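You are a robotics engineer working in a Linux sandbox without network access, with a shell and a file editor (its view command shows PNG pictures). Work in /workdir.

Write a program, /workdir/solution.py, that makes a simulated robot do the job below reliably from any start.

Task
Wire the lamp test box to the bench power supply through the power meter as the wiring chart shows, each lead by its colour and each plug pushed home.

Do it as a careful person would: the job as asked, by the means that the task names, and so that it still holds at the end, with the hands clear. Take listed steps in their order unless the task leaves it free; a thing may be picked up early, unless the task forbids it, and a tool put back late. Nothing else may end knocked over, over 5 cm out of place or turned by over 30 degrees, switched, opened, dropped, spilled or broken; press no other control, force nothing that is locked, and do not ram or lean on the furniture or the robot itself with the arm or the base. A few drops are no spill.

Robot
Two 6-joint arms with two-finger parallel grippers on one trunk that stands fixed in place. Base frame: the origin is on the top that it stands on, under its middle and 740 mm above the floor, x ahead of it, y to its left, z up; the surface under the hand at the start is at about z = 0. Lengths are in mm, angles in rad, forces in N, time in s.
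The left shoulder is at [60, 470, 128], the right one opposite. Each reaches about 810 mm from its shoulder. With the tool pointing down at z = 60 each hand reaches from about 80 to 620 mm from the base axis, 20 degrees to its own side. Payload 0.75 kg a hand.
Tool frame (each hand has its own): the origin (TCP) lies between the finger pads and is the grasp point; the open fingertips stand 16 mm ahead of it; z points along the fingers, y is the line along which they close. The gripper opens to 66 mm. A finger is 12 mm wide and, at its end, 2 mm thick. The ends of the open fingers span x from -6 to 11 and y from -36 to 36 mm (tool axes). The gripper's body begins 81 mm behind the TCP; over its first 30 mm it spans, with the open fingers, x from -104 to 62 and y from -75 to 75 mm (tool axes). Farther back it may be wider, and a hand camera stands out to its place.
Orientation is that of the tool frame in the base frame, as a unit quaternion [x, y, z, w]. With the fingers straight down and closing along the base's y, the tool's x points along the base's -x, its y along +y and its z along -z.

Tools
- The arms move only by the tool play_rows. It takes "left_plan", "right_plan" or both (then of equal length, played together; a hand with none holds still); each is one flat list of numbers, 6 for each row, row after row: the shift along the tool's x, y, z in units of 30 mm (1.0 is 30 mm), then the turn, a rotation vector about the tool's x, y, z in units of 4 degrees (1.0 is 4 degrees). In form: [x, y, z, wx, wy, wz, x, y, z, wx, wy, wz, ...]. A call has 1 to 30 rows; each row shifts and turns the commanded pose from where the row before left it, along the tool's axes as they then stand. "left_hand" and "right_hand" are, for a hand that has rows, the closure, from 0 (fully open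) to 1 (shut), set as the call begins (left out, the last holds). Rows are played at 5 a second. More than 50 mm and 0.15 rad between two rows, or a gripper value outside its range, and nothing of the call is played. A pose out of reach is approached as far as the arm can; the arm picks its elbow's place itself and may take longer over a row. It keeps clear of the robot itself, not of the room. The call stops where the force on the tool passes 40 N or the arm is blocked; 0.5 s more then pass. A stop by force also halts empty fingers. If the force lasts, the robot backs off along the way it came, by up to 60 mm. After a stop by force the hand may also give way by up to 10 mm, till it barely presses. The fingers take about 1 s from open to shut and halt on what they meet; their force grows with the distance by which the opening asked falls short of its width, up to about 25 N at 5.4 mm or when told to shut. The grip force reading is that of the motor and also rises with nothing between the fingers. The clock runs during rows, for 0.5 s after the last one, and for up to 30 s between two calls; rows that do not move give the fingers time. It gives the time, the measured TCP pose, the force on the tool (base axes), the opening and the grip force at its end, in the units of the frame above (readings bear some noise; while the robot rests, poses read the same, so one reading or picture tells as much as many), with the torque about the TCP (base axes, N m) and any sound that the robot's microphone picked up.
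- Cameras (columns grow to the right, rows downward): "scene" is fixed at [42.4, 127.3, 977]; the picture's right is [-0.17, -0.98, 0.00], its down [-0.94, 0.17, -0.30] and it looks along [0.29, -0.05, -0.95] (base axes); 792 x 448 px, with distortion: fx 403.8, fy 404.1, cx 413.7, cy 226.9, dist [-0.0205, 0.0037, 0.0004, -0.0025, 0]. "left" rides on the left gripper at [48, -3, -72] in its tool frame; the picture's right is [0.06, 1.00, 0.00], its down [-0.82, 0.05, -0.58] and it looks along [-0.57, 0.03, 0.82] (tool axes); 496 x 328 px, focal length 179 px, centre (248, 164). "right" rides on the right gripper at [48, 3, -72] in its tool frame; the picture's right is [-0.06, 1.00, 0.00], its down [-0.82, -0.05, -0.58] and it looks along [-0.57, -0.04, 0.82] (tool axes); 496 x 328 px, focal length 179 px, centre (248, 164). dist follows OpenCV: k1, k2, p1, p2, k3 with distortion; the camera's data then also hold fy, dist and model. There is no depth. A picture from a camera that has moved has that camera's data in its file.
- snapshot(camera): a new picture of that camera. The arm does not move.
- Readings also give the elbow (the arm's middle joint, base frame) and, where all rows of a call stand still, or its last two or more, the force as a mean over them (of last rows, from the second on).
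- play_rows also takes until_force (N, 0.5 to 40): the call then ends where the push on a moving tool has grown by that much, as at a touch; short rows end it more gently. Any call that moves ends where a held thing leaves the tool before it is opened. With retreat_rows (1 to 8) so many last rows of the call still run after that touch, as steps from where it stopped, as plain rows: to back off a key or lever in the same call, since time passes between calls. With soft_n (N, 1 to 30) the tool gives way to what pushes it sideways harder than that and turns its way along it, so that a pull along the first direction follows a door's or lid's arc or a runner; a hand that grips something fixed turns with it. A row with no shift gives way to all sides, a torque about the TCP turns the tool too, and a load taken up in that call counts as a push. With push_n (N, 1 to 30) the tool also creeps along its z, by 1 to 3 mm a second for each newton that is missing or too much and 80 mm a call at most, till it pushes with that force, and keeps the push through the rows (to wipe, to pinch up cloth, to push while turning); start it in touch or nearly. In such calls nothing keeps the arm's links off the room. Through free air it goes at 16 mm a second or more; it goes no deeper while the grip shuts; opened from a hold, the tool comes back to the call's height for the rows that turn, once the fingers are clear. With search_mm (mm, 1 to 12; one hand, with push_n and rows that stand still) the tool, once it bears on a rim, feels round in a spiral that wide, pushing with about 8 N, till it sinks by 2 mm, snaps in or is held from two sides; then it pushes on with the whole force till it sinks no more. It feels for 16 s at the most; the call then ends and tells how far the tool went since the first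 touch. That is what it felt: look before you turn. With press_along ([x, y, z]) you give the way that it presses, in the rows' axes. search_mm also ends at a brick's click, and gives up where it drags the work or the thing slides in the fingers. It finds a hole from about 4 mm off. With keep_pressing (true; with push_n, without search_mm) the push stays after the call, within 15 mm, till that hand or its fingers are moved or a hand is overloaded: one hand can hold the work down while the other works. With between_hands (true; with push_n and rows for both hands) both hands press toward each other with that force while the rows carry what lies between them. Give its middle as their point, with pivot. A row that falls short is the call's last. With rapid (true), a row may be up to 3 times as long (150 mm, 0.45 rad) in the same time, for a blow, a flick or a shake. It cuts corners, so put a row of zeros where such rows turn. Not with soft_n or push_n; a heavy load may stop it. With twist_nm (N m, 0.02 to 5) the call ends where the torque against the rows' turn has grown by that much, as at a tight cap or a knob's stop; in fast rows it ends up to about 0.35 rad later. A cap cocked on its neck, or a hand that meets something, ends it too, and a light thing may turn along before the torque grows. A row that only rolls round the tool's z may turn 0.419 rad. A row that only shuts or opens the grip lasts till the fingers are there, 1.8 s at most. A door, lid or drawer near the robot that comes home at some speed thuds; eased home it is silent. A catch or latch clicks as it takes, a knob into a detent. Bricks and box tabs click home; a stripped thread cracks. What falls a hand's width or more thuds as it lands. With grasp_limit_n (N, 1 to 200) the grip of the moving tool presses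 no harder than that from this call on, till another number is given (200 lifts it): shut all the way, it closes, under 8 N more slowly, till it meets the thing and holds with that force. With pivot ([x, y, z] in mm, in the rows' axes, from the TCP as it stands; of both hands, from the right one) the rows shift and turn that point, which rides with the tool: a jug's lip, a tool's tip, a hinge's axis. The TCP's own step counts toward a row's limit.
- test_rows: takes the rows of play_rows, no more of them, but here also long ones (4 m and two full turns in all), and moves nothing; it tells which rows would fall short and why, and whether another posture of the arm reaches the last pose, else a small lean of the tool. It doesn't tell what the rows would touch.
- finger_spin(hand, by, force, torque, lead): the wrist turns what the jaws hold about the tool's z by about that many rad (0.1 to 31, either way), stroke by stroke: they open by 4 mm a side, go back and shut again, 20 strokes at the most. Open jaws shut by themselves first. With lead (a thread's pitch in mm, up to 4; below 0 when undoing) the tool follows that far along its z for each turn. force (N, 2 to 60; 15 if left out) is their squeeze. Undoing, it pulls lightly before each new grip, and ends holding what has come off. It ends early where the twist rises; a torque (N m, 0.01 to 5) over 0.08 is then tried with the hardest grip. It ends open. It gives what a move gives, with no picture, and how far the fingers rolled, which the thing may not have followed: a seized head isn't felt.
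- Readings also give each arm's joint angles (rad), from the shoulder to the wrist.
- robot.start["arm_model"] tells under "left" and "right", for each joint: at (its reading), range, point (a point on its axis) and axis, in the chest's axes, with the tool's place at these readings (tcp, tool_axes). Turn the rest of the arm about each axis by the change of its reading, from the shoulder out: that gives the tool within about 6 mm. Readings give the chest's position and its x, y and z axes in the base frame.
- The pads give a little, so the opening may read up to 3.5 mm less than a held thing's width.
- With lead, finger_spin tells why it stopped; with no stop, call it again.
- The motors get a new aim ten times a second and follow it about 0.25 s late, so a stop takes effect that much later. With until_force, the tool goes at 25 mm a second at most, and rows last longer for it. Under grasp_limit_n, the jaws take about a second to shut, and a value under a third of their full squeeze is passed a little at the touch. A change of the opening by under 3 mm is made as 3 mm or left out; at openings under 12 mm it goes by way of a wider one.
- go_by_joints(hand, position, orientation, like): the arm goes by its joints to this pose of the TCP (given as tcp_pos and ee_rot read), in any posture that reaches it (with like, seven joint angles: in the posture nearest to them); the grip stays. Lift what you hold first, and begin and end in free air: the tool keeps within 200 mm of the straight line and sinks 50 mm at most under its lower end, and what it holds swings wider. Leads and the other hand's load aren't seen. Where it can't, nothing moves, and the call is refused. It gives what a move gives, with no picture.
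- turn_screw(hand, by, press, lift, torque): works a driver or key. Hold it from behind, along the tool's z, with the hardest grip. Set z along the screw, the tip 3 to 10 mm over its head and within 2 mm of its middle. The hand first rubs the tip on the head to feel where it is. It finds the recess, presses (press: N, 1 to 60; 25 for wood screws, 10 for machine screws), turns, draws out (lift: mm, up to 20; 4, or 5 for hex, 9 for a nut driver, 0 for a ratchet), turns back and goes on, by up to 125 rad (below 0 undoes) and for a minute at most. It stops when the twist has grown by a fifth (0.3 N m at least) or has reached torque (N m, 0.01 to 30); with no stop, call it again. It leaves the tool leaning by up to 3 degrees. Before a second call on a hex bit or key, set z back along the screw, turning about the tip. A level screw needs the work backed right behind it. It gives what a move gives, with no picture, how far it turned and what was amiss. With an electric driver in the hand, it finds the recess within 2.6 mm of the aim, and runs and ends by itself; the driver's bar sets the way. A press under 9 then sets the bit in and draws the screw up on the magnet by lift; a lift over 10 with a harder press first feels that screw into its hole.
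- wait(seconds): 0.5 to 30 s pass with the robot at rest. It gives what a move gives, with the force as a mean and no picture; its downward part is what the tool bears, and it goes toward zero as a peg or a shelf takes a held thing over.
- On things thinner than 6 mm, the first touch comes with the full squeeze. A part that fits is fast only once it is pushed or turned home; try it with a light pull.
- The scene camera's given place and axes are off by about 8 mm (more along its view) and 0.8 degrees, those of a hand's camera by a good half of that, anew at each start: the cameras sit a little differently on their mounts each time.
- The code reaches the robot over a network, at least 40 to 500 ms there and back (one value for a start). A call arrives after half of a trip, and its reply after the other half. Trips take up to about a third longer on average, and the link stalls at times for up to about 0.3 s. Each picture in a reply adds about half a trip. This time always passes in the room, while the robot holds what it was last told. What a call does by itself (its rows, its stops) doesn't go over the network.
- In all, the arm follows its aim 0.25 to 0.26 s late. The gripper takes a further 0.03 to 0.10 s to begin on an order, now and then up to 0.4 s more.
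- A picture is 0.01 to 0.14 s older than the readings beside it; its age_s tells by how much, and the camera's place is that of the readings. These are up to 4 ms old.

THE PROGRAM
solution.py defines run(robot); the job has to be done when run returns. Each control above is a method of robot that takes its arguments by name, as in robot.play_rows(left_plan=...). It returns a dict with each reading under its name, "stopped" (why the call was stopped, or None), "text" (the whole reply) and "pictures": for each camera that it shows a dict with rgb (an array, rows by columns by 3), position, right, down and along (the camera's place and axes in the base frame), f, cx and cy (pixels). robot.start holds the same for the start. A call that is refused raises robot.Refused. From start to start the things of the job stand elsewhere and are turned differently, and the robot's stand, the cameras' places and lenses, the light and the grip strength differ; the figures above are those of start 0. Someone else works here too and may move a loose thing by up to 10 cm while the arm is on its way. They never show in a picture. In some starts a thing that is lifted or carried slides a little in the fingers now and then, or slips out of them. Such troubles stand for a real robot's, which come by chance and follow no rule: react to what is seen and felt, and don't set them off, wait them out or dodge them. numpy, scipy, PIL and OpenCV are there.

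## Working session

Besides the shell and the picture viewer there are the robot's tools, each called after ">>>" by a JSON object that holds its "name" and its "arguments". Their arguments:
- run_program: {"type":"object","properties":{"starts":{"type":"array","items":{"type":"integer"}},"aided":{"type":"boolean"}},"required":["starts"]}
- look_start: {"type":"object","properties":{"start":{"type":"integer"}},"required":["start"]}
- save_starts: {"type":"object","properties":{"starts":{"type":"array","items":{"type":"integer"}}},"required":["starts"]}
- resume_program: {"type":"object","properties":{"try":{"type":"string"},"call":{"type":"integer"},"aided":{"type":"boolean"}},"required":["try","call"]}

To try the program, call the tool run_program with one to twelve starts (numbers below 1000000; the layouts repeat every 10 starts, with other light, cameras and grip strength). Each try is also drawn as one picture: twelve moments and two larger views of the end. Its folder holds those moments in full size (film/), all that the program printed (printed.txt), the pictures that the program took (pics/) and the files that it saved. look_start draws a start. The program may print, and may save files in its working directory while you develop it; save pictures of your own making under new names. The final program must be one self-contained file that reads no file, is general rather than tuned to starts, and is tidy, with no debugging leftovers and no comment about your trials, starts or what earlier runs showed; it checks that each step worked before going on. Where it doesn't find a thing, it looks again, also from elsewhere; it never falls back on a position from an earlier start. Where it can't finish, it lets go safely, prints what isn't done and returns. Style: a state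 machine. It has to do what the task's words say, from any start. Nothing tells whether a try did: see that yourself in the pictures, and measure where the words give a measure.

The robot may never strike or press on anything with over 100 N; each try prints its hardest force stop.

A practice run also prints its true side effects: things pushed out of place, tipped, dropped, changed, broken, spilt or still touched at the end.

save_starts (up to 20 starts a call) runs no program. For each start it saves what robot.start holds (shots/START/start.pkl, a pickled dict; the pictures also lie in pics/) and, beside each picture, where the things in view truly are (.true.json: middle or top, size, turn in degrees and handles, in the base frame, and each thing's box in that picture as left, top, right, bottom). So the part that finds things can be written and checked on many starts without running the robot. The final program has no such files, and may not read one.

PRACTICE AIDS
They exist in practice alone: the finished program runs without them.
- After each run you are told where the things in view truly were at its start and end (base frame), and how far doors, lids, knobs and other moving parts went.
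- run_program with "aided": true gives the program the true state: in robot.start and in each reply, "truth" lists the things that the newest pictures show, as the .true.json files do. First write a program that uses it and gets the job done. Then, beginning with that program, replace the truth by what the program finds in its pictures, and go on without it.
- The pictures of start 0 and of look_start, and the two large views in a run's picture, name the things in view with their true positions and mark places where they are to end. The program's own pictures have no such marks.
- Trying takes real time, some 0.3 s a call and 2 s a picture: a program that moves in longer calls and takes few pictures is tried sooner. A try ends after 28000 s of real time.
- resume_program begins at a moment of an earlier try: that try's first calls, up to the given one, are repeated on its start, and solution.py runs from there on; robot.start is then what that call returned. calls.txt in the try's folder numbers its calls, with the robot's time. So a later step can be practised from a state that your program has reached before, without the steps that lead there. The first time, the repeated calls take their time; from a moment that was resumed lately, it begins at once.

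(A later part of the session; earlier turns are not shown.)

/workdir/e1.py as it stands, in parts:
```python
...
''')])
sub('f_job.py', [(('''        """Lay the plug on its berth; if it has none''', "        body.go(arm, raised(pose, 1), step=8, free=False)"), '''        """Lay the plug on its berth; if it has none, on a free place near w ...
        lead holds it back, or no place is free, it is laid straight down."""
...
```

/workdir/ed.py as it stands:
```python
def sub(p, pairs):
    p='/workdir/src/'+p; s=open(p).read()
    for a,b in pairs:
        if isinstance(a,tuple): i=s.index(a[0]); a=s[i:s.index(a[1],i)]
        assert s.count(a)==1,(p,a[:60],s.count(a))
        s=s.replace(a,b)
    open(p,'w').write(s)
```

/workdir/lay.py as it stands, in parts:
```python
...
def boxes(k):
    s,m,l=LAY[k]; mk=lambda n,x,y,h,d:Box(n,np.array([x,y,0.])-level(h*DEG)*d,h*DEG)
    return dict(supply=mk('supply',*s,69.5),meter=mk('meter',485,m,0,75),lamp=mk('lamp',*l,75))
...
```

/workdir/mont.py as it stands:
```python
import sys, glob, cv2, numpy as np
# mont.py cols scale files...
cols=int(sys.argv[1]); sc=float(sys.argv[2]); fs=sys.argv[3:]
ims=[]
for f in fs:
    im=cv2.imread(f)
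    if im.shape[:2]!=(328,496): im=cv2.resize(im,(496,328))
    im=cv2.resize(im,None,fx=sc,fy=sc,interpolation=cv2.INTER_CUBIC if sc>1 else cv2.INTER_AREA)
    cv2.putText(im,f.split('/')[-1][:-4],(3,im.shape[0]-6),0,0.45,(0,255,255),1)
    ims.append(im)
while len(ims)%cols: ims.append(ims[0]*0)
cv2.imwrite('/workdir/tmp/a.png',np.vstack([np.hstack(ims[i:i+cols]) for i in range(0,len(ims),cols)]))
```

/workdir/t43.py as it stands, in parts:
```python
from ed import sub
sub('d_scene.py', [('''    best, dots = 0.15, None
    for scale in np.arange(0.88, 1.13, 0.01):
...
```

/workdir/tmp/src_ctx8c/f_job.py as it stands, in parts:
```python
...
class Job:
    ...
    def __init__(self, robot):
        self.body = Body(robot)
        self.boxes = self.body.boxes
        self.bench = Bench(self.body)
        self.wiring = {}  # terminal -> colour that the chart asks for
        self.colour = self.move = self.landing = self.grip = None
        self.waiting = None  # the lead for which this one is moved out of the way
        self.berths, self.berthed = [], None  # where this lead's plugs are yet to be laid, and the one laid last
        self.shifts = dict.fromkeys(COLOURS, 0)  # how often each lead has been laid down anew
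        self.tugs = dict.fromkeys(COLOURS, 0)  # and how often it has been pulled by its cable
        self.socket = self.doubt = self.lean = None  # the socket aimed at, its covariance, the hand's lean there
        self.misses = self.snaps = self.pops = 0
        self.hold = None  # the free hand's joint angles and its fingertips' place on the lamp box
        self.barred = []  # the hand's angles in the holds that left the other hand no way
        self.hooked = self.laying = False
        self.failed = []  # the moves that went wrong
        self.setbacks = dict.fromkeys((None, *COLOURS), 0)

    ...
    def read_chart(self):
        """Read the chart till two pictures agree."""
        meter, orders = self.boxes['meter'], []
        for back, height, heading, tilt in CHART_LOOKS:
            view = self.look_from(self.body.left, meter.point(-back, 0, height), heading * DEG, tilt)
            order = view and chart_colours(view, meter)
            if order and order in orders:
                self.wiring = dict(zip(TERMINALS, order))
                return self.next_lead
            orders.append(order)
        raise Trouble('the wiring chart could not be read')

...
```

```bash
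cd /workdir && python - <<'EOF'
from ed import sub
sub('f_job.py',[('''        meter, orders = self.boxes['meter'], []
''','''        meter = self.boxes['meter']
'''),('''            if order and order in orders:
''','''            if order and order in self.readings:
'''),('''            orders.append(order)
''','''            self.readings.append(order)
'''),('''        self.wiring = {}  # terminal -> colour that the chart asks for
''','''        self.readings = []  # what each picture of the chart said
        self.wiring = {}  # terminal -> colour that the chart asks for
''')])
EOF
python build.py final && python tidy.py; cp solution.py tmp/final_9.py; rm -rf tmp/src_ctx9; cp -r src tmp/src_ctx9; diff tmp/final_8b.py solution.py
```

```text
2161 lines
2161 lines; longer than 120: 28 130: 1 140: 0 max 132
929     def note(self, view, plugs):
1391             self.bench.note(view, found[view])
1459                 self.bench.note(view, self.bench.plugs_in(view))
851c851
<     best, dots = 0.15, None
---
>     rows = []
857,863c857,863
<             if scores.max() > best:
<                 best, dots = scores.max(), shifts + np.unravel_index(scores.argmax(), scores.shape) + (12, 180)
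<     if dots is None:
<         return None
<     inks = 1 - cv2.GaussianBlur(flat, (0, 0), 1.5)[dots[:, 0], dots[:, 1]]
<     order = [max(CHART_INKS, key=lambda colour: unit(np.array(CHART_INKS[colour])) @ ink) for ink in inks]
<     return order if all(order.count(colour) == 2 for colour in COLOURS) else None
---
>             rows += [(line.max(), shifts + (12 + row, 180 + line.argmax())) for row, line in enumerate(scores) if line.max() > 0.15]
>     inks = 1 - cv2.GaussianBlur(flat, (0, 0), 1.5)
>     for _, dots in sorted(rows, key=lambda row: -row[0]):  # the row in which the wires cross looks dotted, too
>         order = [max(CHART_INKS, key=lambda colour: unit(np.array(CHART_INKS[colour])) @ inks[tuple(dot)]) for dot in dots]
>         if all(order.count(colour) == 2 for colour in COLOURS):
>             return order
>     return None
1319a1320
>         self.readings = []  # what each picture of the chart said
1395c1396
<         meter, orders = self.boxes['meter'], []
---
>         meter = self.boxes['meter']
1399c1400
<             if order and order in orders:
---
>             if order and order in self.readings:
1402c1403
<             orders.append(order)
---
>             self.readings.append(order)
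1844,1845c1845,1864
<         self.sight_socket(wide=True)
<         return self.hold_lamp if name == 'lamp' else self.line_up
---
>         return self.find_socket
> 
>     def find_socket(self):
>         """Look for the socket between the fingers; in case they hide it, also from a little to either side."""
>         body, arm, (name, index) = self.body, self.move.arm, self.move.terminal
>         heading, pose = self.boxes[name].heading, self.socket_stance(32)
>         steps = np.arange(-16, 16.1, 1.0)
>         grid = self.socket + steps[:, None, None] * level(heading + np.pi / 2) + steps[:, None] * UP
>         for aside in (0, -7, 7):
>             if aside:
>                 body.go(arm, pose + np.r_[aside * tool_axes(*pose[3:])[:, 1], 0, 0, 0], step=7)
>             view = body.look(arm)
>             scores = np.nan_to_num(collar_score(view, grid, heading, BOX_SOCKETS[name][index][1]))
>             scores = cv2.GaussianBlur(scores.astype(np.float32), (0, 0), 1)
>             best = np.unravel_index(scores.argmax(), scores.shape)
>             if scores[best] > 0.5:
>                 self.socket = grid[best]
>                 self.sight_socket(view)
>                 return self.hold_lamp if name == 'lamp' and not self.hold else self.line_up
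>         raise Trouble(f'the socket of the {name} is not where it was seen')
1860,1863c1879,1881
<     def sight_socket(self, wide=False):
<         """Take a picture, and from it the plug's place in the fingers and the socket's place."""
<         arm, (name, index) = self.move.arm, self.move.terminal
<         box, collar = self.boxes[name], BOX_SOCKETS[name][index][1]
---
>     def sight_socket(self, view):
>         """From a picture, the plug's place in the fingers and the socket's place."""
>         arm, box = self.move.arm, self.boxes[self.move.terminal[0]]
1865,1873d1882
<         view = self.body.look(arm)
<         if wide:
<             steps = np.arange(-16, 16.1, 1.0)
<             grid = self.socket + steps[:, None, None] * np.cross(UP, inward) + steps[:, None] * UP
<             scores = np.nan_to_num(collar_score(view, grid, box.heading, collar))
<             scores = cv2.GaussianBlur(scores.astype(np.float32), (0, 0), 1)
<             if scores.max() < 0.5:
<                 raise Trouble(f'the socket of the {name} is not where it was seen')
<             self.socket = grid[np.unravel_index(scores.argmax(), scores.shape)]
1980c1989
<             self.sight_socket()
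---
>             self.sight_socket(body.look(arm))
2006,2007c2015
<         self.sight_socket(wide=True)
<         return self.line_up
---
>         return self.find_socket
```

```bash
cd /workdir && python - <<'EOF'
from ed import sub
sub('d_scene.py',[('''            rows += [(line.max(), shifts + (12 + row, 180 + line.argmax())) for row, line in enumerate(scores) if line.max() > 0.15]
''','''            rows += [(line.max(), shifts + (12 + row, 180 + line.argmax()))
                     for row, line in enumerate(scores) if line.max() > 0.15]
''')])
EOF
python build.py final && python tidy.py; cp solution.py tmp/final_9.py; rm -rf tmp/src_ctx9; cp -r src tmp/src_ctx9; sed -n 1640,1900p solution.py
```

```text
2162 lines
2162 lines; longer than 120: 27 130: 0 140: 0 max 126
930     def note(self, view, plugs):
1392             self.bench.note(view, found[view])
1460                 self.bench.note(view, self.bench.plugs_in(view))
        costs += np.abs(ys - sockets[:, 1].mean()) / 150
        takers = [[arm for arm, effort in self.pluggers(terminal).items() if effort < 2] for terminal in terminals]
        if len(plugs) < len(terminals):
            takers = [takers[0 if plugs[0].axis[1] < 0 else 1]]
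        for best in np.argsort(costs)[:3000]:
            berths = [Plug(colour, middle, axes[best]) for middle in middles[best]]
            if all(any(self.at_ease(arm, self.grasp_stance(berth, GRIP_TILT, 0.0), 0.12) for arm in arms)
                   for berth, arms in zip(berths, takers)):
                yield berths

    def at_ease(self, arm, pose, least_room, least_gap=9.0):
        room, gap = self.leeway(arm, pose)
        return room > least_room and gap > least_gap

    def laying_stance(self, arm, grip, berth):
        """A pose that lays a held plug on a berth, or None."""
        poses = (grip.stance_for(berth.tip, heading_of(berth.axis), lean * DEG) for lean in (0, 10, -10, 20, -20))
        return next((pose for pose in poses if self.at_ease(arm, pose, 0.04)), None)

    def choose_shift(self):
        """Choose berths for the lead's loose plugs, unless that is done, and the plug to be laid there next."""
        takes = {plug: self.grasps(plug, (-10, 0, 12, 24, 36)) for plug in self.loose_plugs(self.colour)}
        plugs = [plug for plug, moves in takes.items() if moves and moves[0].cost < HOPELESS + 2 * self.tugs[self.colour]]
        if not plugs:
            return self.choose_tug
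        self.shifts[self.colour] += not self.berths
        if self.berths:
            plugs, choices = [max(plugs, key=self.berthed.distance)], [self.berths]
        else:
            choices = self.free_berths(plugs)
        for berths in choices:
            moves = [next((replace(move, berth=berth) for move in own if move.cost < own[0].cost + 4 and
                           self.laying_stance(move.arm, Grip.usual(self.colour, move.tilt), berth) is not None), None)
                     for own, berth in zip(map(takes.get, plugs), berths)]
            if all(moves):
                # The plug whose move spreads the lead goes first, so that its cable doesn't cross.
                self.move = move = max(moves, key=lambda move: sum(move.berth.distance(plug)
                                                                   for plug in plugs if plug is not move.plug))
                self.berths = [berth for berth in berths if berth is not move.berth]
                return self.pick
        raise Trouble(f'there is no free place for the {self.colour} lead')

    def choose_tug(self):
        """No plug can be taken: choose a place on the cable behind one, by which to pull it into the open."""
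        self.berths, moves = [], []
        self.tugs[self.colour] += 1
        hanging = np.vstack([plug.points(*range(-20, -120, -6)) for plug in self.body.seated().values()] + [TRUNK[:1, :3]])
        for plug in self.loose_plugs(self.colour):
            pull = TUG_LENGTH * unit(plug.middle.clip([220, -60, 0], [220, 320, PLUG_RADIUS]) - plug.middle)
            cable = max((self.bench.cable_of(replace(plug, axis=way * plug.axis)) for way in (1, -1)), key=len)
            for index in range(1, len(cable) - 1, 2):
                spot = Plug(self.colour, cable[index], unit(cable[index - 1] - cable[index + 1]))
                headroom = np.linalg.norm((hanging - spot.middle)[:, :2], axis=1).min()
                risk = 60 * self.bench.crowding(spot) + max(26 - headroom, 0)
                moves += [replace(move, berth=replace(spot, middle=spot.middle + pull), cost=2 * move.cost + index / 3 + risk)
                          for way in (1, -1) for move in self.grasps(replace(spot, axis=way * spot.axis), (0, 12, 24, 36))]
        if not moves or self.tugs[self.colour] > 5:
            raise Trouble(f'the {self.colour} lead cannot be reached')
        self.move = move = min(moves, key=lambda move: move.cost)
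        return self.tug

    def check_box(self):
        """The box may have been moved since it was last seen."""
        box = self.boxes[self.move.terminal[0]]
        before = box.foot, len(box.filled)
        self.find_box(box, self.move.arm)
        return self.pick if np.linalg.norm(box.foot - before[0]) < 15 and len(box.filled) == before[1] else self.next_lead

    # Taking a plug

    def pick(self):
        """Come down over the plug in two steps, looking before each."""
        body, move = self.body, self.move
        arm, plug = move.arm, move.plug
        body.park(body.other(arm))
        body.travel(arm, raised(self.grasp_stance(plug, move.tilt, move.lean), 55), closure=NARROW)
        twin = next((other for other in self.loose_plugs(self.colour) if 10 < plug.distance(other) < 26), None)
        for height in (24, 4):
            view = body.look(arm)
            seen, twin = fit_pair(view, plug, twin) if twin else (fit_lying_plug(view, plug), None)
            if seen.match < 0.7:
                seen = min(self.bench.plugs_in(view, [self.colour]), key=plug.distance, default=seen)
            if seen.match < 0.6 or seen.distance(plug) > 18 or seen.axis @ plug.axis < 0.9:
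                raise Trouble(f'the {self.colour} plug is not where it was seen')
            plug = fit_along(view, seen, twin)
            left, right = finger_places(view, plug)
            pose = self.grasp_stance(plug, move.tilt, move.lean) + np.r_[plug.left * (left - right) / 2, 0, 0, 0]
            closure, within = (1 - (left + right - 2) / 66, 6.0) if height > 10 else (None, min(left, right) / 4)
            if body.go(arm, raised(pose, height), until_force=18, closure=closure) or \
                    body.settle(arm, raised(pose, height), within) > 7:
                raise Trouble('something lies in the way of the fingers')
        self.move, self.landing = replace(move, plug=plug), pose
        hanging = {home.colour for home in body.seated().values()}
        self.hooked = any(cable_share(view, plug, range(8, 56 if colour in hanging else 30), (-9, -7, 7, 9), colour) > 0.03
                          for colour in COLOURS if colour != self.colour)
        self.hooked |= min(box_distance(plug.tip, box) for box in self.boxes.values()) < 24
        return self.take_hold

    def shut_fingers(self):
        """Set the fingertips on the bench and shut them."""
        body, arm, pose = self.body, self.move.arm, self.landing
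        body.go(arm, raised(pose, 6 * abs(np.sin(self.move.lean)) - 1.5), step=2.5, free=False)
        body.relax(arm, 1)
        if arm.opening > 18:
            body.grip(arm, SNUG)
        body.lean_on(arm, arm.reach(raised(pose, -2.0)), -2 * UP, pose[:3], 2)
        off = (arm.tool()[0] - pose[:3]) @ rot_z(pose[3])
        if abs(off[1]) > 6.5 or off[2] > 6.5:
            raise Trouble('a finger has landed on something')
        if body.grip(arm, SHUT):
            body.grip(arm, SHUT)

    def tug(self):
        """Take a lead by its cable, and draw the plug out from where it lies."""
        body, move = self.body, self.move
        arm, pose = move.arm, self.grasp_stance(move.plug, move.tilt, move.lean)
        body.park(body.other(arm))
        body.travel(arm, raised(pose, 55), closure=NARROW)
        if body.go(arm, raised(pose, 4), step=8.0, until_force=18) or body.settle(arm, raised(pose, 4), 2.5) > 7:
            raise Trouble('something lies in the way of the fingers')
        self.landing = pose
        self.shut_fingers()
        if arm.opening > 5:
            raise Trouble(f'the fingers did not close on the {self.colour} cable alone')
        body.drag(arm, unit(move.berth.middle - move.plug.middle), TUG_LENGTH, 14)
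        body.relax(arm, 1)
        body.grip(arm, NARROW)
        body.rise(arm, 50)
        return self.find_plugs

    def take_hold(self):
        """Shut the fingers on the plug, and note how it lies in them."""
        move = self.move
        arm, plug, pose = move.arm, move.plug, self.landing
        self.shut_fingers()
        position, axes = arm.tool()
        frame = tool_axes(0, move.tilt)
        middle = (axes.T @ (plug.middle - position)) @ frame.T
        middle = [middle[0], 0, (middle[2] + (plug.middle - pose[:3]) @ tool_axes(*pose[3:]) @ frame[2]) / 2]
        if not 8.5 < arm.opening < 13:
            raise Trouble(f'the fingers did not close on the {self.colour} plug alone')
        self.grip = Grip(self.colour, middle @ frame, move.tilt)
        self.bench.loose[self.colour] = [other for other in self.bench.loose[self.colour] if plug.distance(other) > 10]
        return self.lift

    def lift(self):
        """Lift the plug, first drawing its pin out from under any cable, and see how it lies in the fingers."""
        body, move = self.body, self.move
        arm, pose = move.arm, self.grasp_stance(move.plug, move.tilt, move.lean)
        if self.hooked and body.drag(arm, -move.plug.axis, 30, 8):
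            dipped = pose + np.r_[8 * UP - 30 * move.plug.axis, 0, -20 * DEG, 0]
            pose = dipped if self.at_ease(arm, raised(dipped, 30), 0.0, 2) else pose
        body.go(arm, raised(pose, 55), step=8)
        self.check_grip(body.look(arm), np.array([1.5, 0.5, 0.6, 8, 1.5]))
        if move.berth:
            return self.lay_down
        along, _, up = tool_axes(0, self.grip.tilt) @ self.grip.middle
        if not (-2 < along < 15 and -19 < up < -6) and self.setbacks[self.colour] < 4:
            raise Trouble(f'the {self.colour} plug lies badly in the fingers')
        return self.carry

    def check_grip(self, view, spread, hidden=None):
        """Measure how the plug lies in the fingers, allowing for more if it has slid."""
        arm = self.move.arm
        if arm.opening < 8.5:
            raise Trouble(f'the {self.colour} plug has slipped from the fingers')
        fits = [fit_grip(view, self.grip, spread, hidden)]
        if fits[0][1] < 3:
            fits.append(fit_grip(view, self.grip, spread * [3, 1, 4, 2, 1], hidden))
        self.grip = max(fits, key=lambda fit: fit[1])[0]

    def lay_down(self):
        """Lay the plug on its berth; if it has none, on a free place near where it lay. Where a hanging
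        lead holds it back, or no place is free, it is laid straight down."""
        body, move = self.body, self.move
        arm, self.laying, path = move.arm, True, None
        hanging = {plug.colour for plug in body.seated().values()} - {self.colour}
        wary = any(self.under_loop(colour, move.plug.points(-40, 0, 30)).max() > -20 for colour in hanging)
        spare = (berths[0] for berths in self.free_berths([move.plug]))
        for berth in itertools.chain([move.berth] if move.berth else [], spare):
            pose = self.laying_stance(arm, self.grip, berth)
            if pose is not None and (path := body.route(arm, raised(pose, 45), 7.0 if wary else 22.0, self.grip)):
                break
        if not (path and (body.creep(arm, path) if wary else not body.follow(arm, path, still=2))):
            held, self.berths = self.grip.plug(*arm.tool()), []
            berth = Plug(self.colour, np.r_[held.middle[:2], PLUG_RADIUS], level(heading_of(held.axis)))
            pose = self.grip.stance_for(berth.tip, heading_of(berth.axis), arm.pose()[5])
            if not self.at_ease(arm, pose, 0.0, 1.0):
                raise Trouble('there is no place to lay the plug down')
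        body.go(arm, raised(pose, 1), step=8, free=False)
        body.relax(arm, 1)
        body.grip(arm, NARROW)
        self.grip, self.laying, self.berthed = None, False, berth
        body.go(arm, raised(pose, 60))
        self.bench.loose[self.colour].insert(0, berth)
        return self.find_plugs if self.berths else self.next_lead

    # Plugging it in

    def carry(self):
        body, arm, (name, index) = self.body, self.move.arm, self.move.terminal
        self.socket, self.misses, self.barred = self.boxes[name].socket(index), 0, []
        self.lean = self.plugging(arm, (name, index), self.grip)[1]
        body.travel(arm, raised(self.socket_stance(36), 35), self.grip)
        body.go(arm, self.socket_stance(32), step=7)
        self.doubt = 9.0 * np.eye(3)
        return self.find_socket

    def find_socket(self):
        """Look for the socket between the fingers; in case they hide it, also from a little to either side."""
        body, arm, (name, index) = self.body, self.move.arm, self.move.terminal
        heading, pose = self.boxes[name].heading, self.socket_stance(32)
        steps = np.arange(-16, 16.1, 1.0)
        grid = self.socket + steps[:, None, None] * level(heading + np.pi / 2) + steps[:, None] * UP
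        for aside in (0, -7, 7):
            if aside:
                body.go(arm, pose + np.r_[aside * tool_axes(*pose[3:])[:, 1], 0, 0, 0], step=7)
            view = body.look(arm)
            scores = np.nan_to_num(collar_score(view, grid, heading, BOX_SOCKETS[name][index][1]))
            scores = cv2.GaussianBlur(scores.astype(np.float32), (0, 0), 1)
            best = np.unravel_index(scores.argmax(), scores.shape)
            if scores[best] > 0.5:
                self.socket = grid[best]
                self.sight_socket(view)
                return self.hold_lamp if name == 'lamp' and not self.hold else self.line_up
        raise Trouble(f'the socket of the {name} is not where it was seen')

    def socket_stance(self, gap):
        """The pose that holds the pin's tip this far in front of the socket. The last stretch slopes
        like the camera's line of sight, so that a wrong guess of the panel's distance does no harm."""
        heading = self.boxes[self.move.terminal[0]].heading
        above = np.interp(gap, (-9, -2, 5), (0, -0.6, 1.5))
        return self.grip.stance_for(self.socket - gap * level(heading) + above * UP, heading, self.lean)

    def tip_error(self):
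        """The gap between the pin's tip and the panel, and how far the tip is off the socket's axis."""
        heading = self.boxes[self.move.terminal[0]].heading
        error = (self.socket - self.grip.plug(*self.move.arm.tool()).tip) @ rot_z(heading)
        return error[0], np.linalg.norm(error[1:])

    def sight_socket(self, view):
        """From a picture, the plug's place in the fingers and the socket's place."""
        arm, box = self.move.arm, self.boxes[self.move.terminal[0]]
        inward = level(box.heading)

        def on_panel(pixels):
            rays = view.rays(pixels)
            return view.position + rays * ((self.socket - view.position) @ inward / np.maximum(rays @ inward, 1e-3))[:, None]

        def on_collar(pixels):
            return np.linalg.norm(on_panel(pixels) - self.socket, axis=1) < COLLAR_RADIUS + 1.5

        if self.tip_error()[0] > 18 or arm.opening < 8.5:
            self.check_grip(view, np.array([1.2, 0.3, 0.4, 6, 1.0]), on_collar)
        centre, quality = fit_collar(view, self.socket, box.heading, covered_by(view, self.grip.plug(*arm.tool())))
        sight = unit(centre - view.position)
        noise = 0.06 * np.eye(3) + 4.0 * np.outer(sight, sight)
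        self.doubt = self.doubt + 0.25 * np.eye(3)
        if quality > 2.2 and np.linalg.norm(centre - self.socket) < 12:
            gain = self.doubt @ np.linalg.inv(self.doubt + noise)
            self.socket, self.doubt = self.socket + gain @ (centre - self.socket), self.doubt - gain @ self.doubt
```

>>> {"name": "run_program", "arguments": {"starts": [90,91,102,93,94,95,96,97,98,99]}}

```text
start 90: the program ran to its end; ended at 806 s after 417 calls; force stops 0; side effects: none; picture: runs/047_start90/film.png
truly, at the start (base frame, mm): red test lead middle [312.0, 253.0, 3.0]; red banana plug middle [315.0, 150.0, 6.0], turned 12.0 degrees; red banana plug middle [354.0, 159.0, 6.0], turned -165.0 degrees; black test lead middle [213.0, 285.0, 3.0]; black banana plug middle [201.0, 183.0, 6.0], turned -9.0 degrees; black banana plug middle [240.0, 186.0, 6.0], turned 2.0 degrees; yellow test lead middle [326.0, -42.0, 3.0]; yellow banana plug middle [297.0, 57.0, 6.0], turned 2.0 degrees; yellow banana plug middle [337.0, 60.0, 6.0], turned 4.0 degrees; blue test lead middle [194.0, -83.0, 3.0]; blue banana plug middle [189.0, 20.0, 6.0], turned 177.0 degrees; blue banana plug middle [229.0, 14.0, 6.0], turned 179.0 degrees; bench power supply middle [479.0, 270.0, 66.0], turned -90.0 degrees; lamp test box middle [446.0, -70.0, 48.0], turned -93.0 degrees; power meter middle [485.0, 100.0, 51.0], turned -90.0 degrees
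truly, at the end (base frame, mm): red test lead middle [305.0, 227.0, 19.0]; red banana plug middle [401.0, 164.0, 36.0], turned 88.0 degrees; red banana plug middle [401.0, 290.0, 36.0], turned -88.0 degrees; black test lead middle [305.0, 189.0, 20.0]; black banana plug middle [401.0, 126.0, 36.0], turned 88.0 degrees; black banana plug middle [401.0, 250.0, 36.0], turned 90.0 degrees; yellow test lead middle [288.0, 30.0, 21.0]; yellow banana plug middle [401.0, 74.0, 36.0], turned -92.0 degrees; yellow banana plug middle [362.0, -45.0, 36.0], turned -94.0 degrees; blue test lead middle [286.0, -12.0, 22.0]; blue banana plug middle [401.0, 36.0, 36.0], turned 91.0 degrees; blue banana plug middle [360.0, -85.0, 36.0], turned -94.0 degrees; blue workshop t-shirt middle [328.0, -492.0, 44.0], its own corners (two of the hem, then the upper outer ends) [[422.0, -484.0, 4.0], [318.0, -512.0, 2.0], [409.0, -364.0, 12.0], [397.0, -552.0, 1.0]], the middle of its top edge [218.0, -460.0, 4.0], 12% lying open; bench power supply middle [480.0, 270.0, 66.0], turned -90.0 degrees; power meter middle [486.0, 100.0, 51.0], turned -90.0 degrees; lamp test box middle [446.0, -70.0, 48.0], turned -93.0 degrees
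all eight plugs are home

start 91: the program ran to its end; ended at 700 s after 418 calls; force stops 0; side effects: none; picture: runs/047_start91/film.png
truly, at the start (base frame, mm): red test lead middle [323.0, 354.0, 3.0]; red banana plug middle [310.0, 251.0, 6.0], turned 3.0 degrees; red banana plug middle [350.0, 254.0, 6.0], turned -175.0 degrees; black test lead middle [244.0, 319.0, 3.0]; black banana plug middle [228.0, 217.0, 6.0], turned -10.0 degrees; black banana plug middle [268.0, 218.0, 6.0], turned 0.0 degrees; yellow test lead middle [334.0, -58.0, 3.0]; yellow banana plug middle [322.0, 44.0, 6.0], turned -8.0 degrees; yellow banana plug middle [362.0, 41.0, 6.0], turned -6.0 degrees; blue test lead middle [289.0, 62.0, 3.0]; blue banana plug middle [308.0, 163.0, 6.0], turned 165.0 degrees; blue banana plug middle [345.0, 149.0, 6.0], turned -84.0 degrees; blue workshop t-shirt middle [328.0, -443.0, 44.0], its own corners (two of the hem, then the upper outer ends) [[422.0, -434.0, 4.0], [318.0, -462.0, 2.0], [409.0, -314.0, 12.0], [397.0, -502.0, 1.0]], the middle of its top edge [218.0, -410.0, 4.0], 12% lying open; bench power supply middle [479.0, 320.0, 66.0], turned -90.0 degrees; power meter middle [485.0, 150.0, 51.0], turned -90.0 degrees; light switch rocker middle [734.0, 500.0, 453.0], turned to 7.0 degrees (shut -7.0, open 7.0)
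truly, at the end (base frame, mm): red test lead middle [305.0, 277.0, 19.0]; red banana plug middle [401.0, 214.0, 36.0], turned 87.0 degrees; red banana plug middle [401.0, 340.0, 36.0], turned -89.0 degrees; black test lead middle [305.0, 238.0, 20.0]; black banana plug middle [401.0, 176.0, 36.0], turned 88.0 degrees; black banana plug middle [401.0, 300.0, 36.0], turned 85.0 degrees; yellow test lead middle [300.0, 70.0, 21.0]; yellow banana plug middle [401.0, 124.0, 36.0], turned -91.0 degrees; yellow banana plug middle [390.0, 4.0, 36.0], turned -91.0 degrees; blue test lead middle [299.0, 28.0, 21.0]; blue banana plug middle [401.0, 86.0, 36.0], turned 91.0 degrees; blue banana plug middle [390.0, -36.0, 36.0], turned -93.0 degrees; blue workshop t-shirt middle [328.0, -443.0, 44.0], its own corners (two of the hem, then the upper outer ends) [[422.0, -434.0, 4.0], [318.0, -462.0, 2.0], [409.0, -314.0, 12.0], [397.0, -502.0, 1.0]], the middle of its top edge [218.0, -410.0, 4.0], 12% lying open; bench power supply middle [480.0, 320.0, 66.0], turned -90.0 degrees; power meter middle [486.0, 150.0, 51.0], turned -90.0 degrees
truly, parts that move: light switch rocker turns from -7 (shut) to 7 (open) degrees: 7 at the start, 7 to 7 on the way, 7 at the end
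all eight plugs are home

start 102: the program ran to its end; ended at 629 s after 409 calls; force stops 0; side effects: none; picture: runs/047_start102/film.png
truly, at the start (base frame, mm): red test lead middle [387.0, 300.0, 3.0]; red banana plug middle [320.0, 221.0, 6.0], turned -30.0 degrees; red banana plug middle [355.0, 202.0, 6.0], turned 152.0 degrees; black test lead middle [235.0, 168.0, 3.0]; black banana plug middle [204.0, 70.0, 6.0], turned -19.0 degrees; black banana plug middle [244.0, 66.0, 6.0], turned -9.0 degrees; yellow test lead middle [344.0, -111.0, 3.0]; yellow banana plug middle [319.0, -10.0, 6.0], turned -1.0 degrees; yellow banana plug middle [359.0, -8.0, 6.0], turned 2.0 degrees; blue test lead middle [244.0, -212.0, 3.0]; blue banana plug middle [223.0, -111.0, 6.0], turned -174.0 degrees; blue banana plug middle [263.0, -111.0, 6.0], turned -172.0 degrees; lamp test box middle [476.0, -125.0, 48.0], turned -93.0 degrees; power meter middle [485.0, 50.0, 51.0], turned -90.0 degrees; bench power supply middle [479.0, 220.0, 66.0], turned -90.0 degrees
truly, at the end (base frame, mm): red test lead middle [305.0, 176.0, 22.0]; red banana plug middle [401.0, 114.0, 36.0], turned 86.0 degrees; red banana plug middle [401.0, 240.0, 36.0], turned -88.0 degrees; black test lead middle [305.0, 139.0, 20.0]; black banana plug middle [401.0, 76.0, 36.0], turned 88.0 degrees; black banana plug middle [401.0, 200.0, 36.0], turned 90.0 degrees; yellow test lead middle [301.0, -33.0, 21.0]; yellow banana plug middle [401.0, 24.0, 36.0], turned -91.0 degrees; yellow banana plug middle [392.0, -101.0, 36.0], turned -93.0 degrees; blue test lead middle [300.0, -73.0, 19.0]; blue banana plug middle [401.0, -14.0, 36.0], turned 93.0 degrees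; blue banana plug middle [390.0, -141.0, 36.0], turned -94.0 degrees; blue workshop t-shirt middle [328.0, -543.0, 44.0], its own corners (two of the hem, then the upper outer ends) [[422.0, -534.0, 4.0], [318.0, -562.0, 2.0], [409.0, -414.0, 12.0], [397.0, -602.0, 1.0]], the middle of its top edge [218.0, -510.0, 4.0], 12% lying open; bench power supply middle [480.0, 220.0, 66.0], turned -90.0 degrees; lamp test box middle [476.0, -125.0, 48.0], turned -93.0 degrees; power meter middle [486.0, 50.0, 51.0], turned -90.0 degrees
all eight plugs are home

start 93: the program ran to its end; ended at 776 s after 462 calls; force stops 0; side effects: none; picture: runs/047_start93/film.png
truly, at the start (base frame, mm): red test lead middle [332.0, 402.0, 3.0]; red banana plug middle [299.0, 304.0, 6.0], turned -8.0 degrees; red banana plug middle [339.0, 299.0, 6.0], turned 174.0 degrees; black test lead middle [263.0, 289.0, 3.0]; black banana plug middle [235.0, 189.0, 6.0], turned -14.0 degrees; black banana plug middle [275.0, 186.0, 6.0], turned -7.0 degrees; yellow test lead middle [278.0, -22.0, 3.0]; yellow banana plug middle [299.0, 79.0, 6.0], turned -24.0 degrees; yellow banana plug middle [336.0, 63.0, 6.0], turned -24.0 degrees; blue test lead middle [334.0, 104.0, 7.0]; blue banana plug middle [310.0, 204.0, 6.0], turned -1.0 degrees; blue banana plug middle [350.0, 204.0, 6.0], turned 0.0 degrees; blue workshop t-shirt middle [328.0, -443.0, 44.0], its own corners (two of the hem, then the upper outer ends) [[422.0, -434.0, 4.0], [318.0, -462.0, 2.0], [409.0, -314.0, 12.0], [397.0, -502.0, 1.0]], the middle of its top edge [218.0, -410.0, 4.0], 12% lying open; bench power supply middle [479.0, 320.0, 66.0], turned -90.0 degrees; power meter middle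 [485.0, 150.0, 51.0], turned -90.0 degrees
truly, at the end (base frame, mm): red test lead middle [307.0, 286.0, 20.0]; red banana plug middle [401.0, 214.0, 36.0], turned 89.0 degrees; red banana plug middle [401.0, 340.0, 36.0], turned -89.0 degrees; black test lead middle [305.0, 239.0, 22.0]; black banana plug middle [401.0, 176.0, 36.0], turned 88.0 degrees; black banana plug middle [401.0, 300.0, 36.0], turned 90.0 degrees; yellow test lead middle [304.0, 63.0, 20.0]; yellow banana plug middle [401.0, 124.0, 36.0], turned 91.0 degrees; yellow banana plug middle [400.0, 5.0, 36.0], turned -90.0 degrees; blue test lead middle [305.0, 23.0, 20.0]; blue banana plug middle [401.0, 86.0, 36.0], turned 91.0 degrees; blue banana plug middle [400.0, -35.0, 36.0], turned -95.0 degrees; blue workshop t-shirt middle [328.0, -443.0, 44.0], its own corners (two of the hem, then the upper outer ends) [[422.0, -434.0, 4.0], [318.0, -462.0, 2.0], [409.0, -314.0, 12.0], [397.0, -502.0, 1.0]], the middle of its top edge [218.0, -410.0, 4.0], 12% lying open; bench power supply middle [480.0, 320.0, 66.0], turned -90.0 degrees; power meter middle [486.0, 150.0, 51.0], turned -90.0 degrees
all eight plugs are home

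start 94: the program ran to its end; ended at 634 s after 348 calls; force stops 0; side effects: none; picture: runs/047_start94/film.png
truly, at the start (base frame, mm): red test lead middle [248.0, 286.0, 3.0]; red banana plug middle [279.0, 188.0, 6.0], turned 28.0 degrees; red banana plug middle [314.0, 207.0, 6.0], turned -150.0 degrees; black test lead middle [202.0, 178.0, 3.0]; black banana plug middle [228.0, 78.0, 6.0], turned 13.0 degrees; black banana plug middle [264.0, 96.0, 6.0], turned 23.0 degrees; yellow test lead middle [370.0, -118.0, 3.0]; yellow banana plug middle [302.0, -40.0, 6.0], turned 29.0 degrees; yellow banana plug middle [336.0, -20.0, 6.0], turned 30.0 degrees; blue test lead middle [247.0, -149.0, 3.0]; blue banana plug middle [189.0, -64.0, 6.0], turned -152.0 degrees; blue banana plug middle [226.0, -48.0, 6.0], turned -149.0 degrees; lamp test box middle [485.0, -115.0, 48.0], turned -90.0 degrees; bench power supply middle [468.0, 227.0, 66.0], turned -91.0 degrees; power meter middle [485.0, 50.0, 51.0], turned -90.0 degrees
truly, at the end (base frame, mm): red test lead middle [306.0, 180.0, 19.0]; red banana plug middle [401.0, 114.0, 36.0], turned 89.0 degrees; red banana plug middle [401.0, 245.0, 36.0], turned 89.0 degrees; black test lead middle [306.0, 142.0, 20.0]; black banana plug middle [401.0, 76.0, 36.0], turned 88.0 degrees; black banana plug middle [401.0, 205.0, 36.0], turned 90.0 degrees; yellow test lead middle [313.0, -32.0, 23.0]; yellow banana plug middle [401.0, 24.0, 36.0], turned 90.0 degrees; yellow banana plug middle [400.0, -94.0, 36.0], turned -91.0 degrees; blue test lead middle [303.0, -75.0, 29.0]; blue banana plug middle [401.0, -14.0, 36.0], turned 94.0 degrees; blue banana plug middle [400.0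, -134.0, 36.0], turned -95.0 degrees; blue workshop t-shirt middle [328.0, -543.0, 44.0], its own corners (two of the hem, then the upper outer ends) [[422.0, -534.0, 4.0], [318.0, -562.0, 2.0], [409.0, -414.0, 12.0], [397.0, -602.0, 1.0]], the middle of its top edge [218.0, -510.0, 4.0], 12% lying open; bench power supply middle [480.0, 225.0, 66.0], turned -90.0 degrees; lamp test box middle [485.0, -115.0, 48.0], turned -90.0 degrees; power meter middle [486.0, 50.0, 51.0], turned -90.0 degrees
all eight plugs are home

start 95: the program ran to its end; ended at 702 s after 449 calls; force stops 0; side effects: none; picture: runs/047_start95/film.png
truly, at the start (base frame, mm): red test lead middle [346.0, 239.0, 3.0]; red banana plug middle [331.0, 137.0, 6.0], turned 2.0 degrees; red banana plug middle [371.0, 139.0, 6.0], turned -175.0 degrees; black test lead middle [293.0, 313.0, 3.0]; black banana plug middle [220.0, 240.0, 6.0], turned -47.0 degrees; black banana plug middle [253.0, 218.0, 6.0], turned -37.0 degrees; yellow test lead middle [317.0, -96.0, 3.0]; yellow banana plug middle [323.0, 8.0, 6.0], turned -18.0 degrees; yellow banana plug middle [362.0, -2.0, 6.0], turned -16.0 degrees; blue test lead middle [178.0, -20.0, 3.0]; blue banana plug middle [158.0, 81.0, 6.0], turned -175.0 degrees; blue banana plug middle [198.0, 81.0, 6.0], turned -172.0 degrees; bench power supply middle [442.0, 273.0, 66.0], turned -90.0 degrees; blue workshop t-shirt middle [328.0, -493.0, 44.0], its own corners (two of the hem, then the upper outer ends) [[422.0, -484.0, 4.0], [318.0, -512.0, 2.0], [409.0, -364.0, 12.0], [397.0, -552.0, 1.0]], the middle of its top edge [218.0, -460.0, 4.0], 12% lying open; power meter middle [485.0, 100.0, 51.0], turned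 -90.0 degrees; lamp test box middle [485.0, -65.0, 48.0], turned -90.0 degrees
truly, at the end (base frame, mm): red test lead middle [306.0, 231.0, 20.0]; red banana plug middle [401.0, 164.0, 36.0], turned 89.0 degrees; red banana plug middle [400.0, 297.0, 36.0], turned -91.0 degrees; black test lead middle [305.0, 193.0, 20.0]; black banana plug middle [401.0, 126.0, 36.0], turned 89.0 degrees; black banana plug middle [399.0, 258.0, 36.0], turned 89.0 degrees; yellow test lead middle [304.0, 16.0, 20.0]; yellow banana plug middle [401.0, 74.0, 36.0], turned 92.0 degrees; yellow banana plug middle [400.0, -45.0, 36.0], turned -91.0 degrees; blue test lead middle [324.0, -14.0, 22.0]; blue banana plug middle [401.0, 36.0, 36.0], turned -94.0 degrees; blue banana plug middle [400.0, -85.0, 36.0], turned -91.0 degrees; blue workshop t-shirt middle [328.0, -493.0, 44.0], its own corners (two of the hem, then the upper outer ends) [[422.0, -484.0, 4.0], [318.0, -512.0, 2.0], [409.0, -364.0, 12.0], [397.0, -552.0, 1.0]], the middle of its top edge [218.0, -460.0, 4.0], 12% lying open; bench power supply middle [479.0, 275.0, 66.0], turned -91.0 degrees; power meter middle [486.0, 100.0, 51.0], turned -90.0 degrees; lamp test box middle [485.0, -65.0, 48.0], turned -90.0 degrees
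all eight plugs are home

start 96: the program ran to its end; ended at 852 s after 446 calls; force stops 0; side effects: none; picture: runs/047_start96/film.png
truly, at the start (base frame, mm): red test lead middle [267.0, 379.0, 3.0]; red banana plug middle [309.0, 285.0, 6.0], turned 35.0 degrees; red banana plug middle [342.0, 309.0, 6.0], turned -143.0 degrees; black test lead middle [215.0, 301.0, 3.0]; black banana plug middle [182.0, 203.0, 6.0], turned -21.0 degrees; black banana plug middle [221.0, 198.0, 6.0], turned -10.0 degrees; yellow test lead middle [320.0, 85.0, 3.0]; yellow banana plug middle [316.0, 188.0, 6.0], turned -20.0 degrees; yellow banana plug middle [355.0, 182.0, 6.0], turned -10.0 degrees; blue test lead middle [288.0, -3.0, 4.0]; blue banana plug middle [273.0, 101.0, 6.0], turned 178.0 degrees; blue banana plug middle [315.0, 94.0, 6.0], turned 167.0 degrees; blue workshop t-shirt middle [328.0, -443.0, 44.0], its own corners (two of the hem, then the upper outer ends) [[422.0, -434.0, 4.0], [318.0, -462.0, 2.0], [409.0, -314.0, 12.0], [397.0, -502.0, 1.0]], the middle of its top edge [218.0, -410.0, 4.0], 12% lying open; bench power supply middle [479.0, 320.0, 66.0], turned -90.0 degrees; power meter middle [485.0, 150.0, 51.0], turned -90.0 degrees
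truly, at the end (base frame, mm): red test lead middle [305.0, 278.0, 20.0]; red banana plug middle [401.0, 214.0, 36.0], turned 89.0 degrees; red banana plug middle [401.0, 340.0, 36.0], turned 90.0 degrees; black test lead middle [305.0, 238.0, 20.0]; black banana plug middle [401.0, 176.0, 36.0], turned 91.0 degrees; black banana plug middle [400.0, 300.0, 36.0], turned -94.0 degrees; yellow test lead middle [304.0, 67.0, 20.0]; yellow banana plug middle [401.0, 124.0, 36.0], turned -91.0 degrees; yellow banana plug middle [400.0, 5.0, 36.0], turned -91.0 degrees; blue test lead middle [324.0, 36.0, 22.0]; blue banana plug middle [401.0, 86.0, 36.0], turned -91.0 degrees; blue banana plug middle [400.0, -35.0, 36.0], turned -90.0 degrees; blue workshop t-shirt middle [328.0, -443.0, 44.0], its own corners (two of the hem, then the upper outer ends) [[422.0, -434.0, 4.0], [318.0, -462.0, 2.0], [409.0, -314.0, 12.0], [397.0, -502.0, 1.0]], the middle of its top edge [218.0, -410.0, 4.0], 12% lying open; bench power supply middle [480.0, 320.0, 66.0], turned -90.0 degrees; power meter middle [486.0, 150.0, 51.0], turned -90.0 degrees
all eight plugs are home

start 97: the program ran to its end; ended at 609 s after 374 calls; force stops 0; side effects: none; picture: runs/047_start97/film.png
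truly, at the start (base frame, mm): red test lead middle [347.0, 377.0, 3.0]; red banana plug middle [312.0, 280.0, 6.0], turned -9.0 degrees; red banana plug middle [352.0, 274.0, 6.0], turned 173.0 degrees; black test lead middle [261.0, 243.0, 3.0]; black banana plug middle [194.0, 165.0, 6.0], turned -39.0 degrees; black banana plug middle [228.0, 145.0, 6.0], turned -32.0 degrees; yellow test lead middle [319.0, 26.0, 3.0]; yellow banana plug middle [331.0, 129.0, 6.0], turned -21.0 degrees; yellow banana plug middle [369.0, 116.0, 6.0], turned -19.0 degrees; blue test lead middle [205.0, -100.0, 3.0]; blue banana plug middle [195.0, 3.0, 6.0], turned 179.0 degrees; blue banana plug middle [235.0, -1.0, 6.0], turned -178.0 degrees; bench power supply middle [479.0, 270.0, 66.0], turned -90.0 degrees; blue workshop t-shirt middle [328.0, -493.0, 44.0], its own corners (two of the hem, then the upper outer ends) [[422.0, -484.0, 4.0], [318.0, -512.0, 2.0], [409.0, -364.0, 12.0], [397.0, -552.0, 1.0]], the middle of its top edge [218.0, -460.0, 4.0], 12% lying open; power meter middle [485.0, 100.0, 51.0], turned -90.0 degrees
truly, at the end (base frame, mm): red test lead middle [308.0, 213.0, 23.0]; red banana plug middle [401.0, 164.0, 36.0], turned -87.0 degrees; red banana plug middle [401.0, 290.0, 36.0], turned -90.0 degrees; black test lead middle [306.0, 189.0, 18.0]; black banana plug middle [401.0, 126.0, 36.0], turned 89.0 degrees; black banana plug middle [401.0, 250.0, 36.0], turned 90.0 degrees; yellow test lead middle [304.0, 15.0, 20.0]; yellow banana plug middle [401.0, 74.0, 36.0], turned 91.0 degrees; yellow banana plug middle [400.0, -45.0, 36.0], turned -91.0 degrees; blue test lead middle [305.0, -23.0, 20.0]; blue banana plug middle [401.0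, 36.0, 36.0], turned 95.0 degrees; blue banana plug middle [400.0, -85.0, 36.0], turned -91.0 degrees; blue workshop t-shirt middle [328.0, -493.0, 44.0], its own corners (two of the hem, then the upper outer ends) [[422.0, -484.0, 4.0], [318.0, -512.0, 2.0], [409.0, -364.0, 12.0], [397.0, -552.0, 1.0]], the middle of its top edge [218.0, -460.0, 4.0], 12% lying open; bench power supply middle [480.0, 270.0, 66.0], turned -90.0 degrees; power meter middle [486.0, 100.0, 51.0], turned -90.0 degrees; lamp test box middle [485.0, -65.0, 48.0], turned -90.0 degrees
all eight plugs are home

start 98: the program ran to its end; ended at 599 s after 348 calls; force stops 0; side effects: none; picture: runs/047_start98/film.png
truly, at the start (base frame, mm): red test lead middle [283.0, 332.0, 3.0]; red banana plug middle [290.0, 227.0, 6.0], turned 20.0 degrees; red banana plug middle [328.0, 242.0, 6.0], turned -158.0 degrees; black test lead middle [237.0, 429.0, 3.0]; black banana plug middle [210.0, 330.0, 6.0], turned -17.0 degrees; black banana plug middle [250.0, 327.0, 6.0], turned -5.0 degrees; yellow test lead middle [269.0, -81.0, 3.0]; yellow banana plug middle [306.0, 15.0, 6.0], turned -36.0 degrees; yellow banana plug middle [340.0, -6.0, 6.0], turned -33.0 degrees; blue test lead middle [168.0, -48.0, 3.0]; blue banana plug middle [175.0, 55.0, 6.0], turned 171.0 degrees; blue banana plug middle [214.0, 45.0, 6.0], turned 173.0 degrees; blue workshop t-shirt middle [328.0, -443.0, 44.0], its own corners (two of the hem, then the upper outer ends) [[422.0, -434.0, 4.0], [318.0, -462.0, 2.0], [409.0, -314.0, 12.0], [397.0, -502.0, 1.0]], the middle of its top edge [218.0, -410.0, 4.0], 12% lying open; bench power supply middle [479.0, 320.0, 66.0], turned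 -90.0 degrees; power meter middle [485.0, 150.0, 51.0], turned -90.0 degrees
truly, at the end (base frame, mm): red test lead middle [306.0, 282.0, 20.0]; red banana plug middle [401.0, 214.0, 36.0], turned 89.0 degrees; red banana plug middle [401.0, 340.0, 36.0], turned -88.0 degrees; black test lead middle [305.0, 239.0, 20.0]; black banana plug middle [401.0, 176.0, 36.0], turned 89.0 degrees; black banana plug middle [401.0, 300.0, 36.0], turned 90.0 degrees; yellow test lead middle [305.0, 63.0, 20.0]; yellow banana plug middle [401.0, 124.0, 36.0], turned 91.0 degrees; yellow banana plug middle [400.0, -2.0, 36.0], turned -92.0 degrees; blue test lead middle [324.0, 34.0, 23.0]; blue banana plug middle [401.0, 86.0, 36.0], turned -91.0 degrees; blue banana plug middle [399.0, -41.0, 36.0], turned -96.0 degrees; blue workshop t-shirt middle [328.0, -443.0, 44.0], its own corners (two of the hem, then the upper outer ends) [[422.0, -434.0, 4.0], [318.0, -462.0, 2.0], [409.0, -314.0, 12.0], [397.0, -502.0, 1.0]], the middle of its top edge [218.0, -410.0, 4.0], 12% lying open; bench power supply middle [480.0, 320.0, 66.0], turned -90.0 degrees; power meter middle [486.0, 150.0, 51.0], turned -90.0 degrees
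all eight plugs are home

start 99: the program ran to its end; ended at 876 s after 516 calls; force stops 0; side effects: none; picture: runs/047_start99/film.png
truly, at the start (base frame, mm): red test lead middle [351.0, 172.0, 3.0]; red banana plug middle [302.0, 81.0, 6.0], turned -18.0 degrees; red banana plug middle [341.0, 70.0, 6.0], turned 165.0 degrees; black test lead middle [328.0, 293.0, 3.0]; black banana plug middle [306.0, 192.0, 6.0], turned -11.0 degrees; black banana plug middle [346.0, 192.0, 6.0], turned -4.0 degrees; yellow test lead middle [337.0, -115.0, 3.0]; yellow banana plug middle [315.0, -14.0, 6.0], turned 0.0 degrees; yellow banana plug middle [355.0, -14.0, 6.0], turned 0.0 degrees; blue test lead middle [245.0, -97.0, 3.0]; blue banana plug middle [196.0, -6.0, 6.0], turned -157.0 degrees; blue banana plug middle [234.0, 6.0, 6.0], turned -155.0 degrees; bench power supply middle [466.0, 232.0, 66.0], turned -84.0 degrees; lamp test box middle [443.0, -154.0, 48.0], turned -117.0 degrees; power meter middle [485.0, 50.0, 51.0], turned -90.0 degrees
truly, at the end (base frame, mm): red test lead middle [369.0, 213.0, 23.0]; red banana plug middle [401.0, 114.0, 36.0], turned -90.0 degrees; red banana plug middle [401.0, 261.0, 36.0], turned -90.0 degrees; black test lead middle [308.0, 150.0, 20.0]; black banana plug middle [401.0, 76.0, 36.0], turned 87.0 degrees; black banana plug middle [401.0, 221.0, 36.0], turned 90.0 degrees; yellow test lead middle [296.0, -15.0, 20.0]; yellow banana plug middle [401.0, 24.0, 36.0], turned -91.0 degrees; yellow banana plug middle [378.0, -91.0, 36.0], turned -120.0 degrees; blue test lead middle [287.0, -42.0, 22.0]; blue banana plug middle [401.0, -14.0, 36.0], turned 99.0 degrees; blue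 banana plug middle [358.0, -126.0, 36.0], turned -120.0 degrees; blue workshop t-shirt middle [328.0, -542.0, 44.0], its own corners (two of the hem, then the upper outer ends) [[422.0, -534.0, 4.0], [318.0, -562.0, 2.0], [409.0, -414.0, 12.0], [397.0, -602.0, 1.0]], the middle of its top edge [218.0, -510.0, 4.0], 12% lying open; bench power supply middle [480.0, 241.0, 66.0], turned -90.0 degrees; lamp test box middle [442.0, -151.0, 48.0], turned -119.0 degrees; power meter middle [486.0, 50.0, 51.0], turned -90.0 degrees
all eight plugs are home
```

```bash
cd /workdir && cmp solution.py runs/047_start90/solution.py && echo same && for s in 90 91 102 93 94 95 96 97 98 99; do echo "$s: $(cat runs/047_start$s/printed.txt | tr '\n' '|')"; done; python mont.py 4 0.8 $(for s in 90 91 102 93 94 95 96 97 98 99; do f=$(ls runs/047_start$s/pics/*_right.png | tail -1); cp $f tmp/s$s.png; echo tmp/s$s.png; done); grep -n -i -E "truth|open\(|pickle|#D|debug|trial|start [0-9]|layout" solution.py; tail -8 solution.py
```

```text
same
90: all eight plugs are home|
91: all eight plugs are home|
102: all eight plugs are home|
93: all eight plugs are home|
94: all eight plugs are home|
95: all eight plugs are home|
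96: all eight plugs are home|
97: all eight plugs are home|
98: all eight plugs are home|
99: all eight plugs are home|
343:            trial = errors_of(values + change)
344:            if cost(trial) <= cost(errors):
345:                values, errors, damping = values + change, trial, damping / 4
496:        trials = []
512:                    trials.append((total[i, j] - 0.02 * abs(heading), Box(name, grid[i, j] * [1, 1, 0], heading)))
514:        trials.sort(key=lambda trial: -trial[0])
515:        boxes += [box for box in [next((box for _, box in trials if face_kind(view, box) == name), None)] if box]
548:        def misfit(trial):
550:            inside = coverage((radii(trial, rays) - COLLAR_RADIUS) * scale, blur)[:, None]
555:            return np.r_[errors.ravel(), trial[2] / 60]
1010:    trials = [np.array([along, 0, 0, pitch, 0]) * spread for along in (0, -2, 2) for pitch in np.linspace(-2.5, 2.5, 15)]
1011:    values, quality = fit_ends(view, lambda values: grip_at(values).plug(*tool), spread, trials, trials[:15:7], hidden)
1020:    trials = [np.array([along, 0.0, 0.0]) for along in (-3, 0, 3, 6)]
1022:    values, quality = fit_ends(view, plug_at, np.array([5.0, 1.0, 1.0]), trials, trials, hidden)
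1026:def fit_ends(view, plug_at, spread, trials, extremes, hidden=None):
1028:    The search begins at the best of some trials, judged on the pixels that their extremes span."""
1045:    values = min(trials, key=lambda values: np.log1p((misfit(values) / 0.5) ** 2).sum())
    def clear_hands(self):
        for arm in (self.body.left, self.body.right):
            self.body.park(arm)
        return None


def run(robot):
    Job(robot).run()
```

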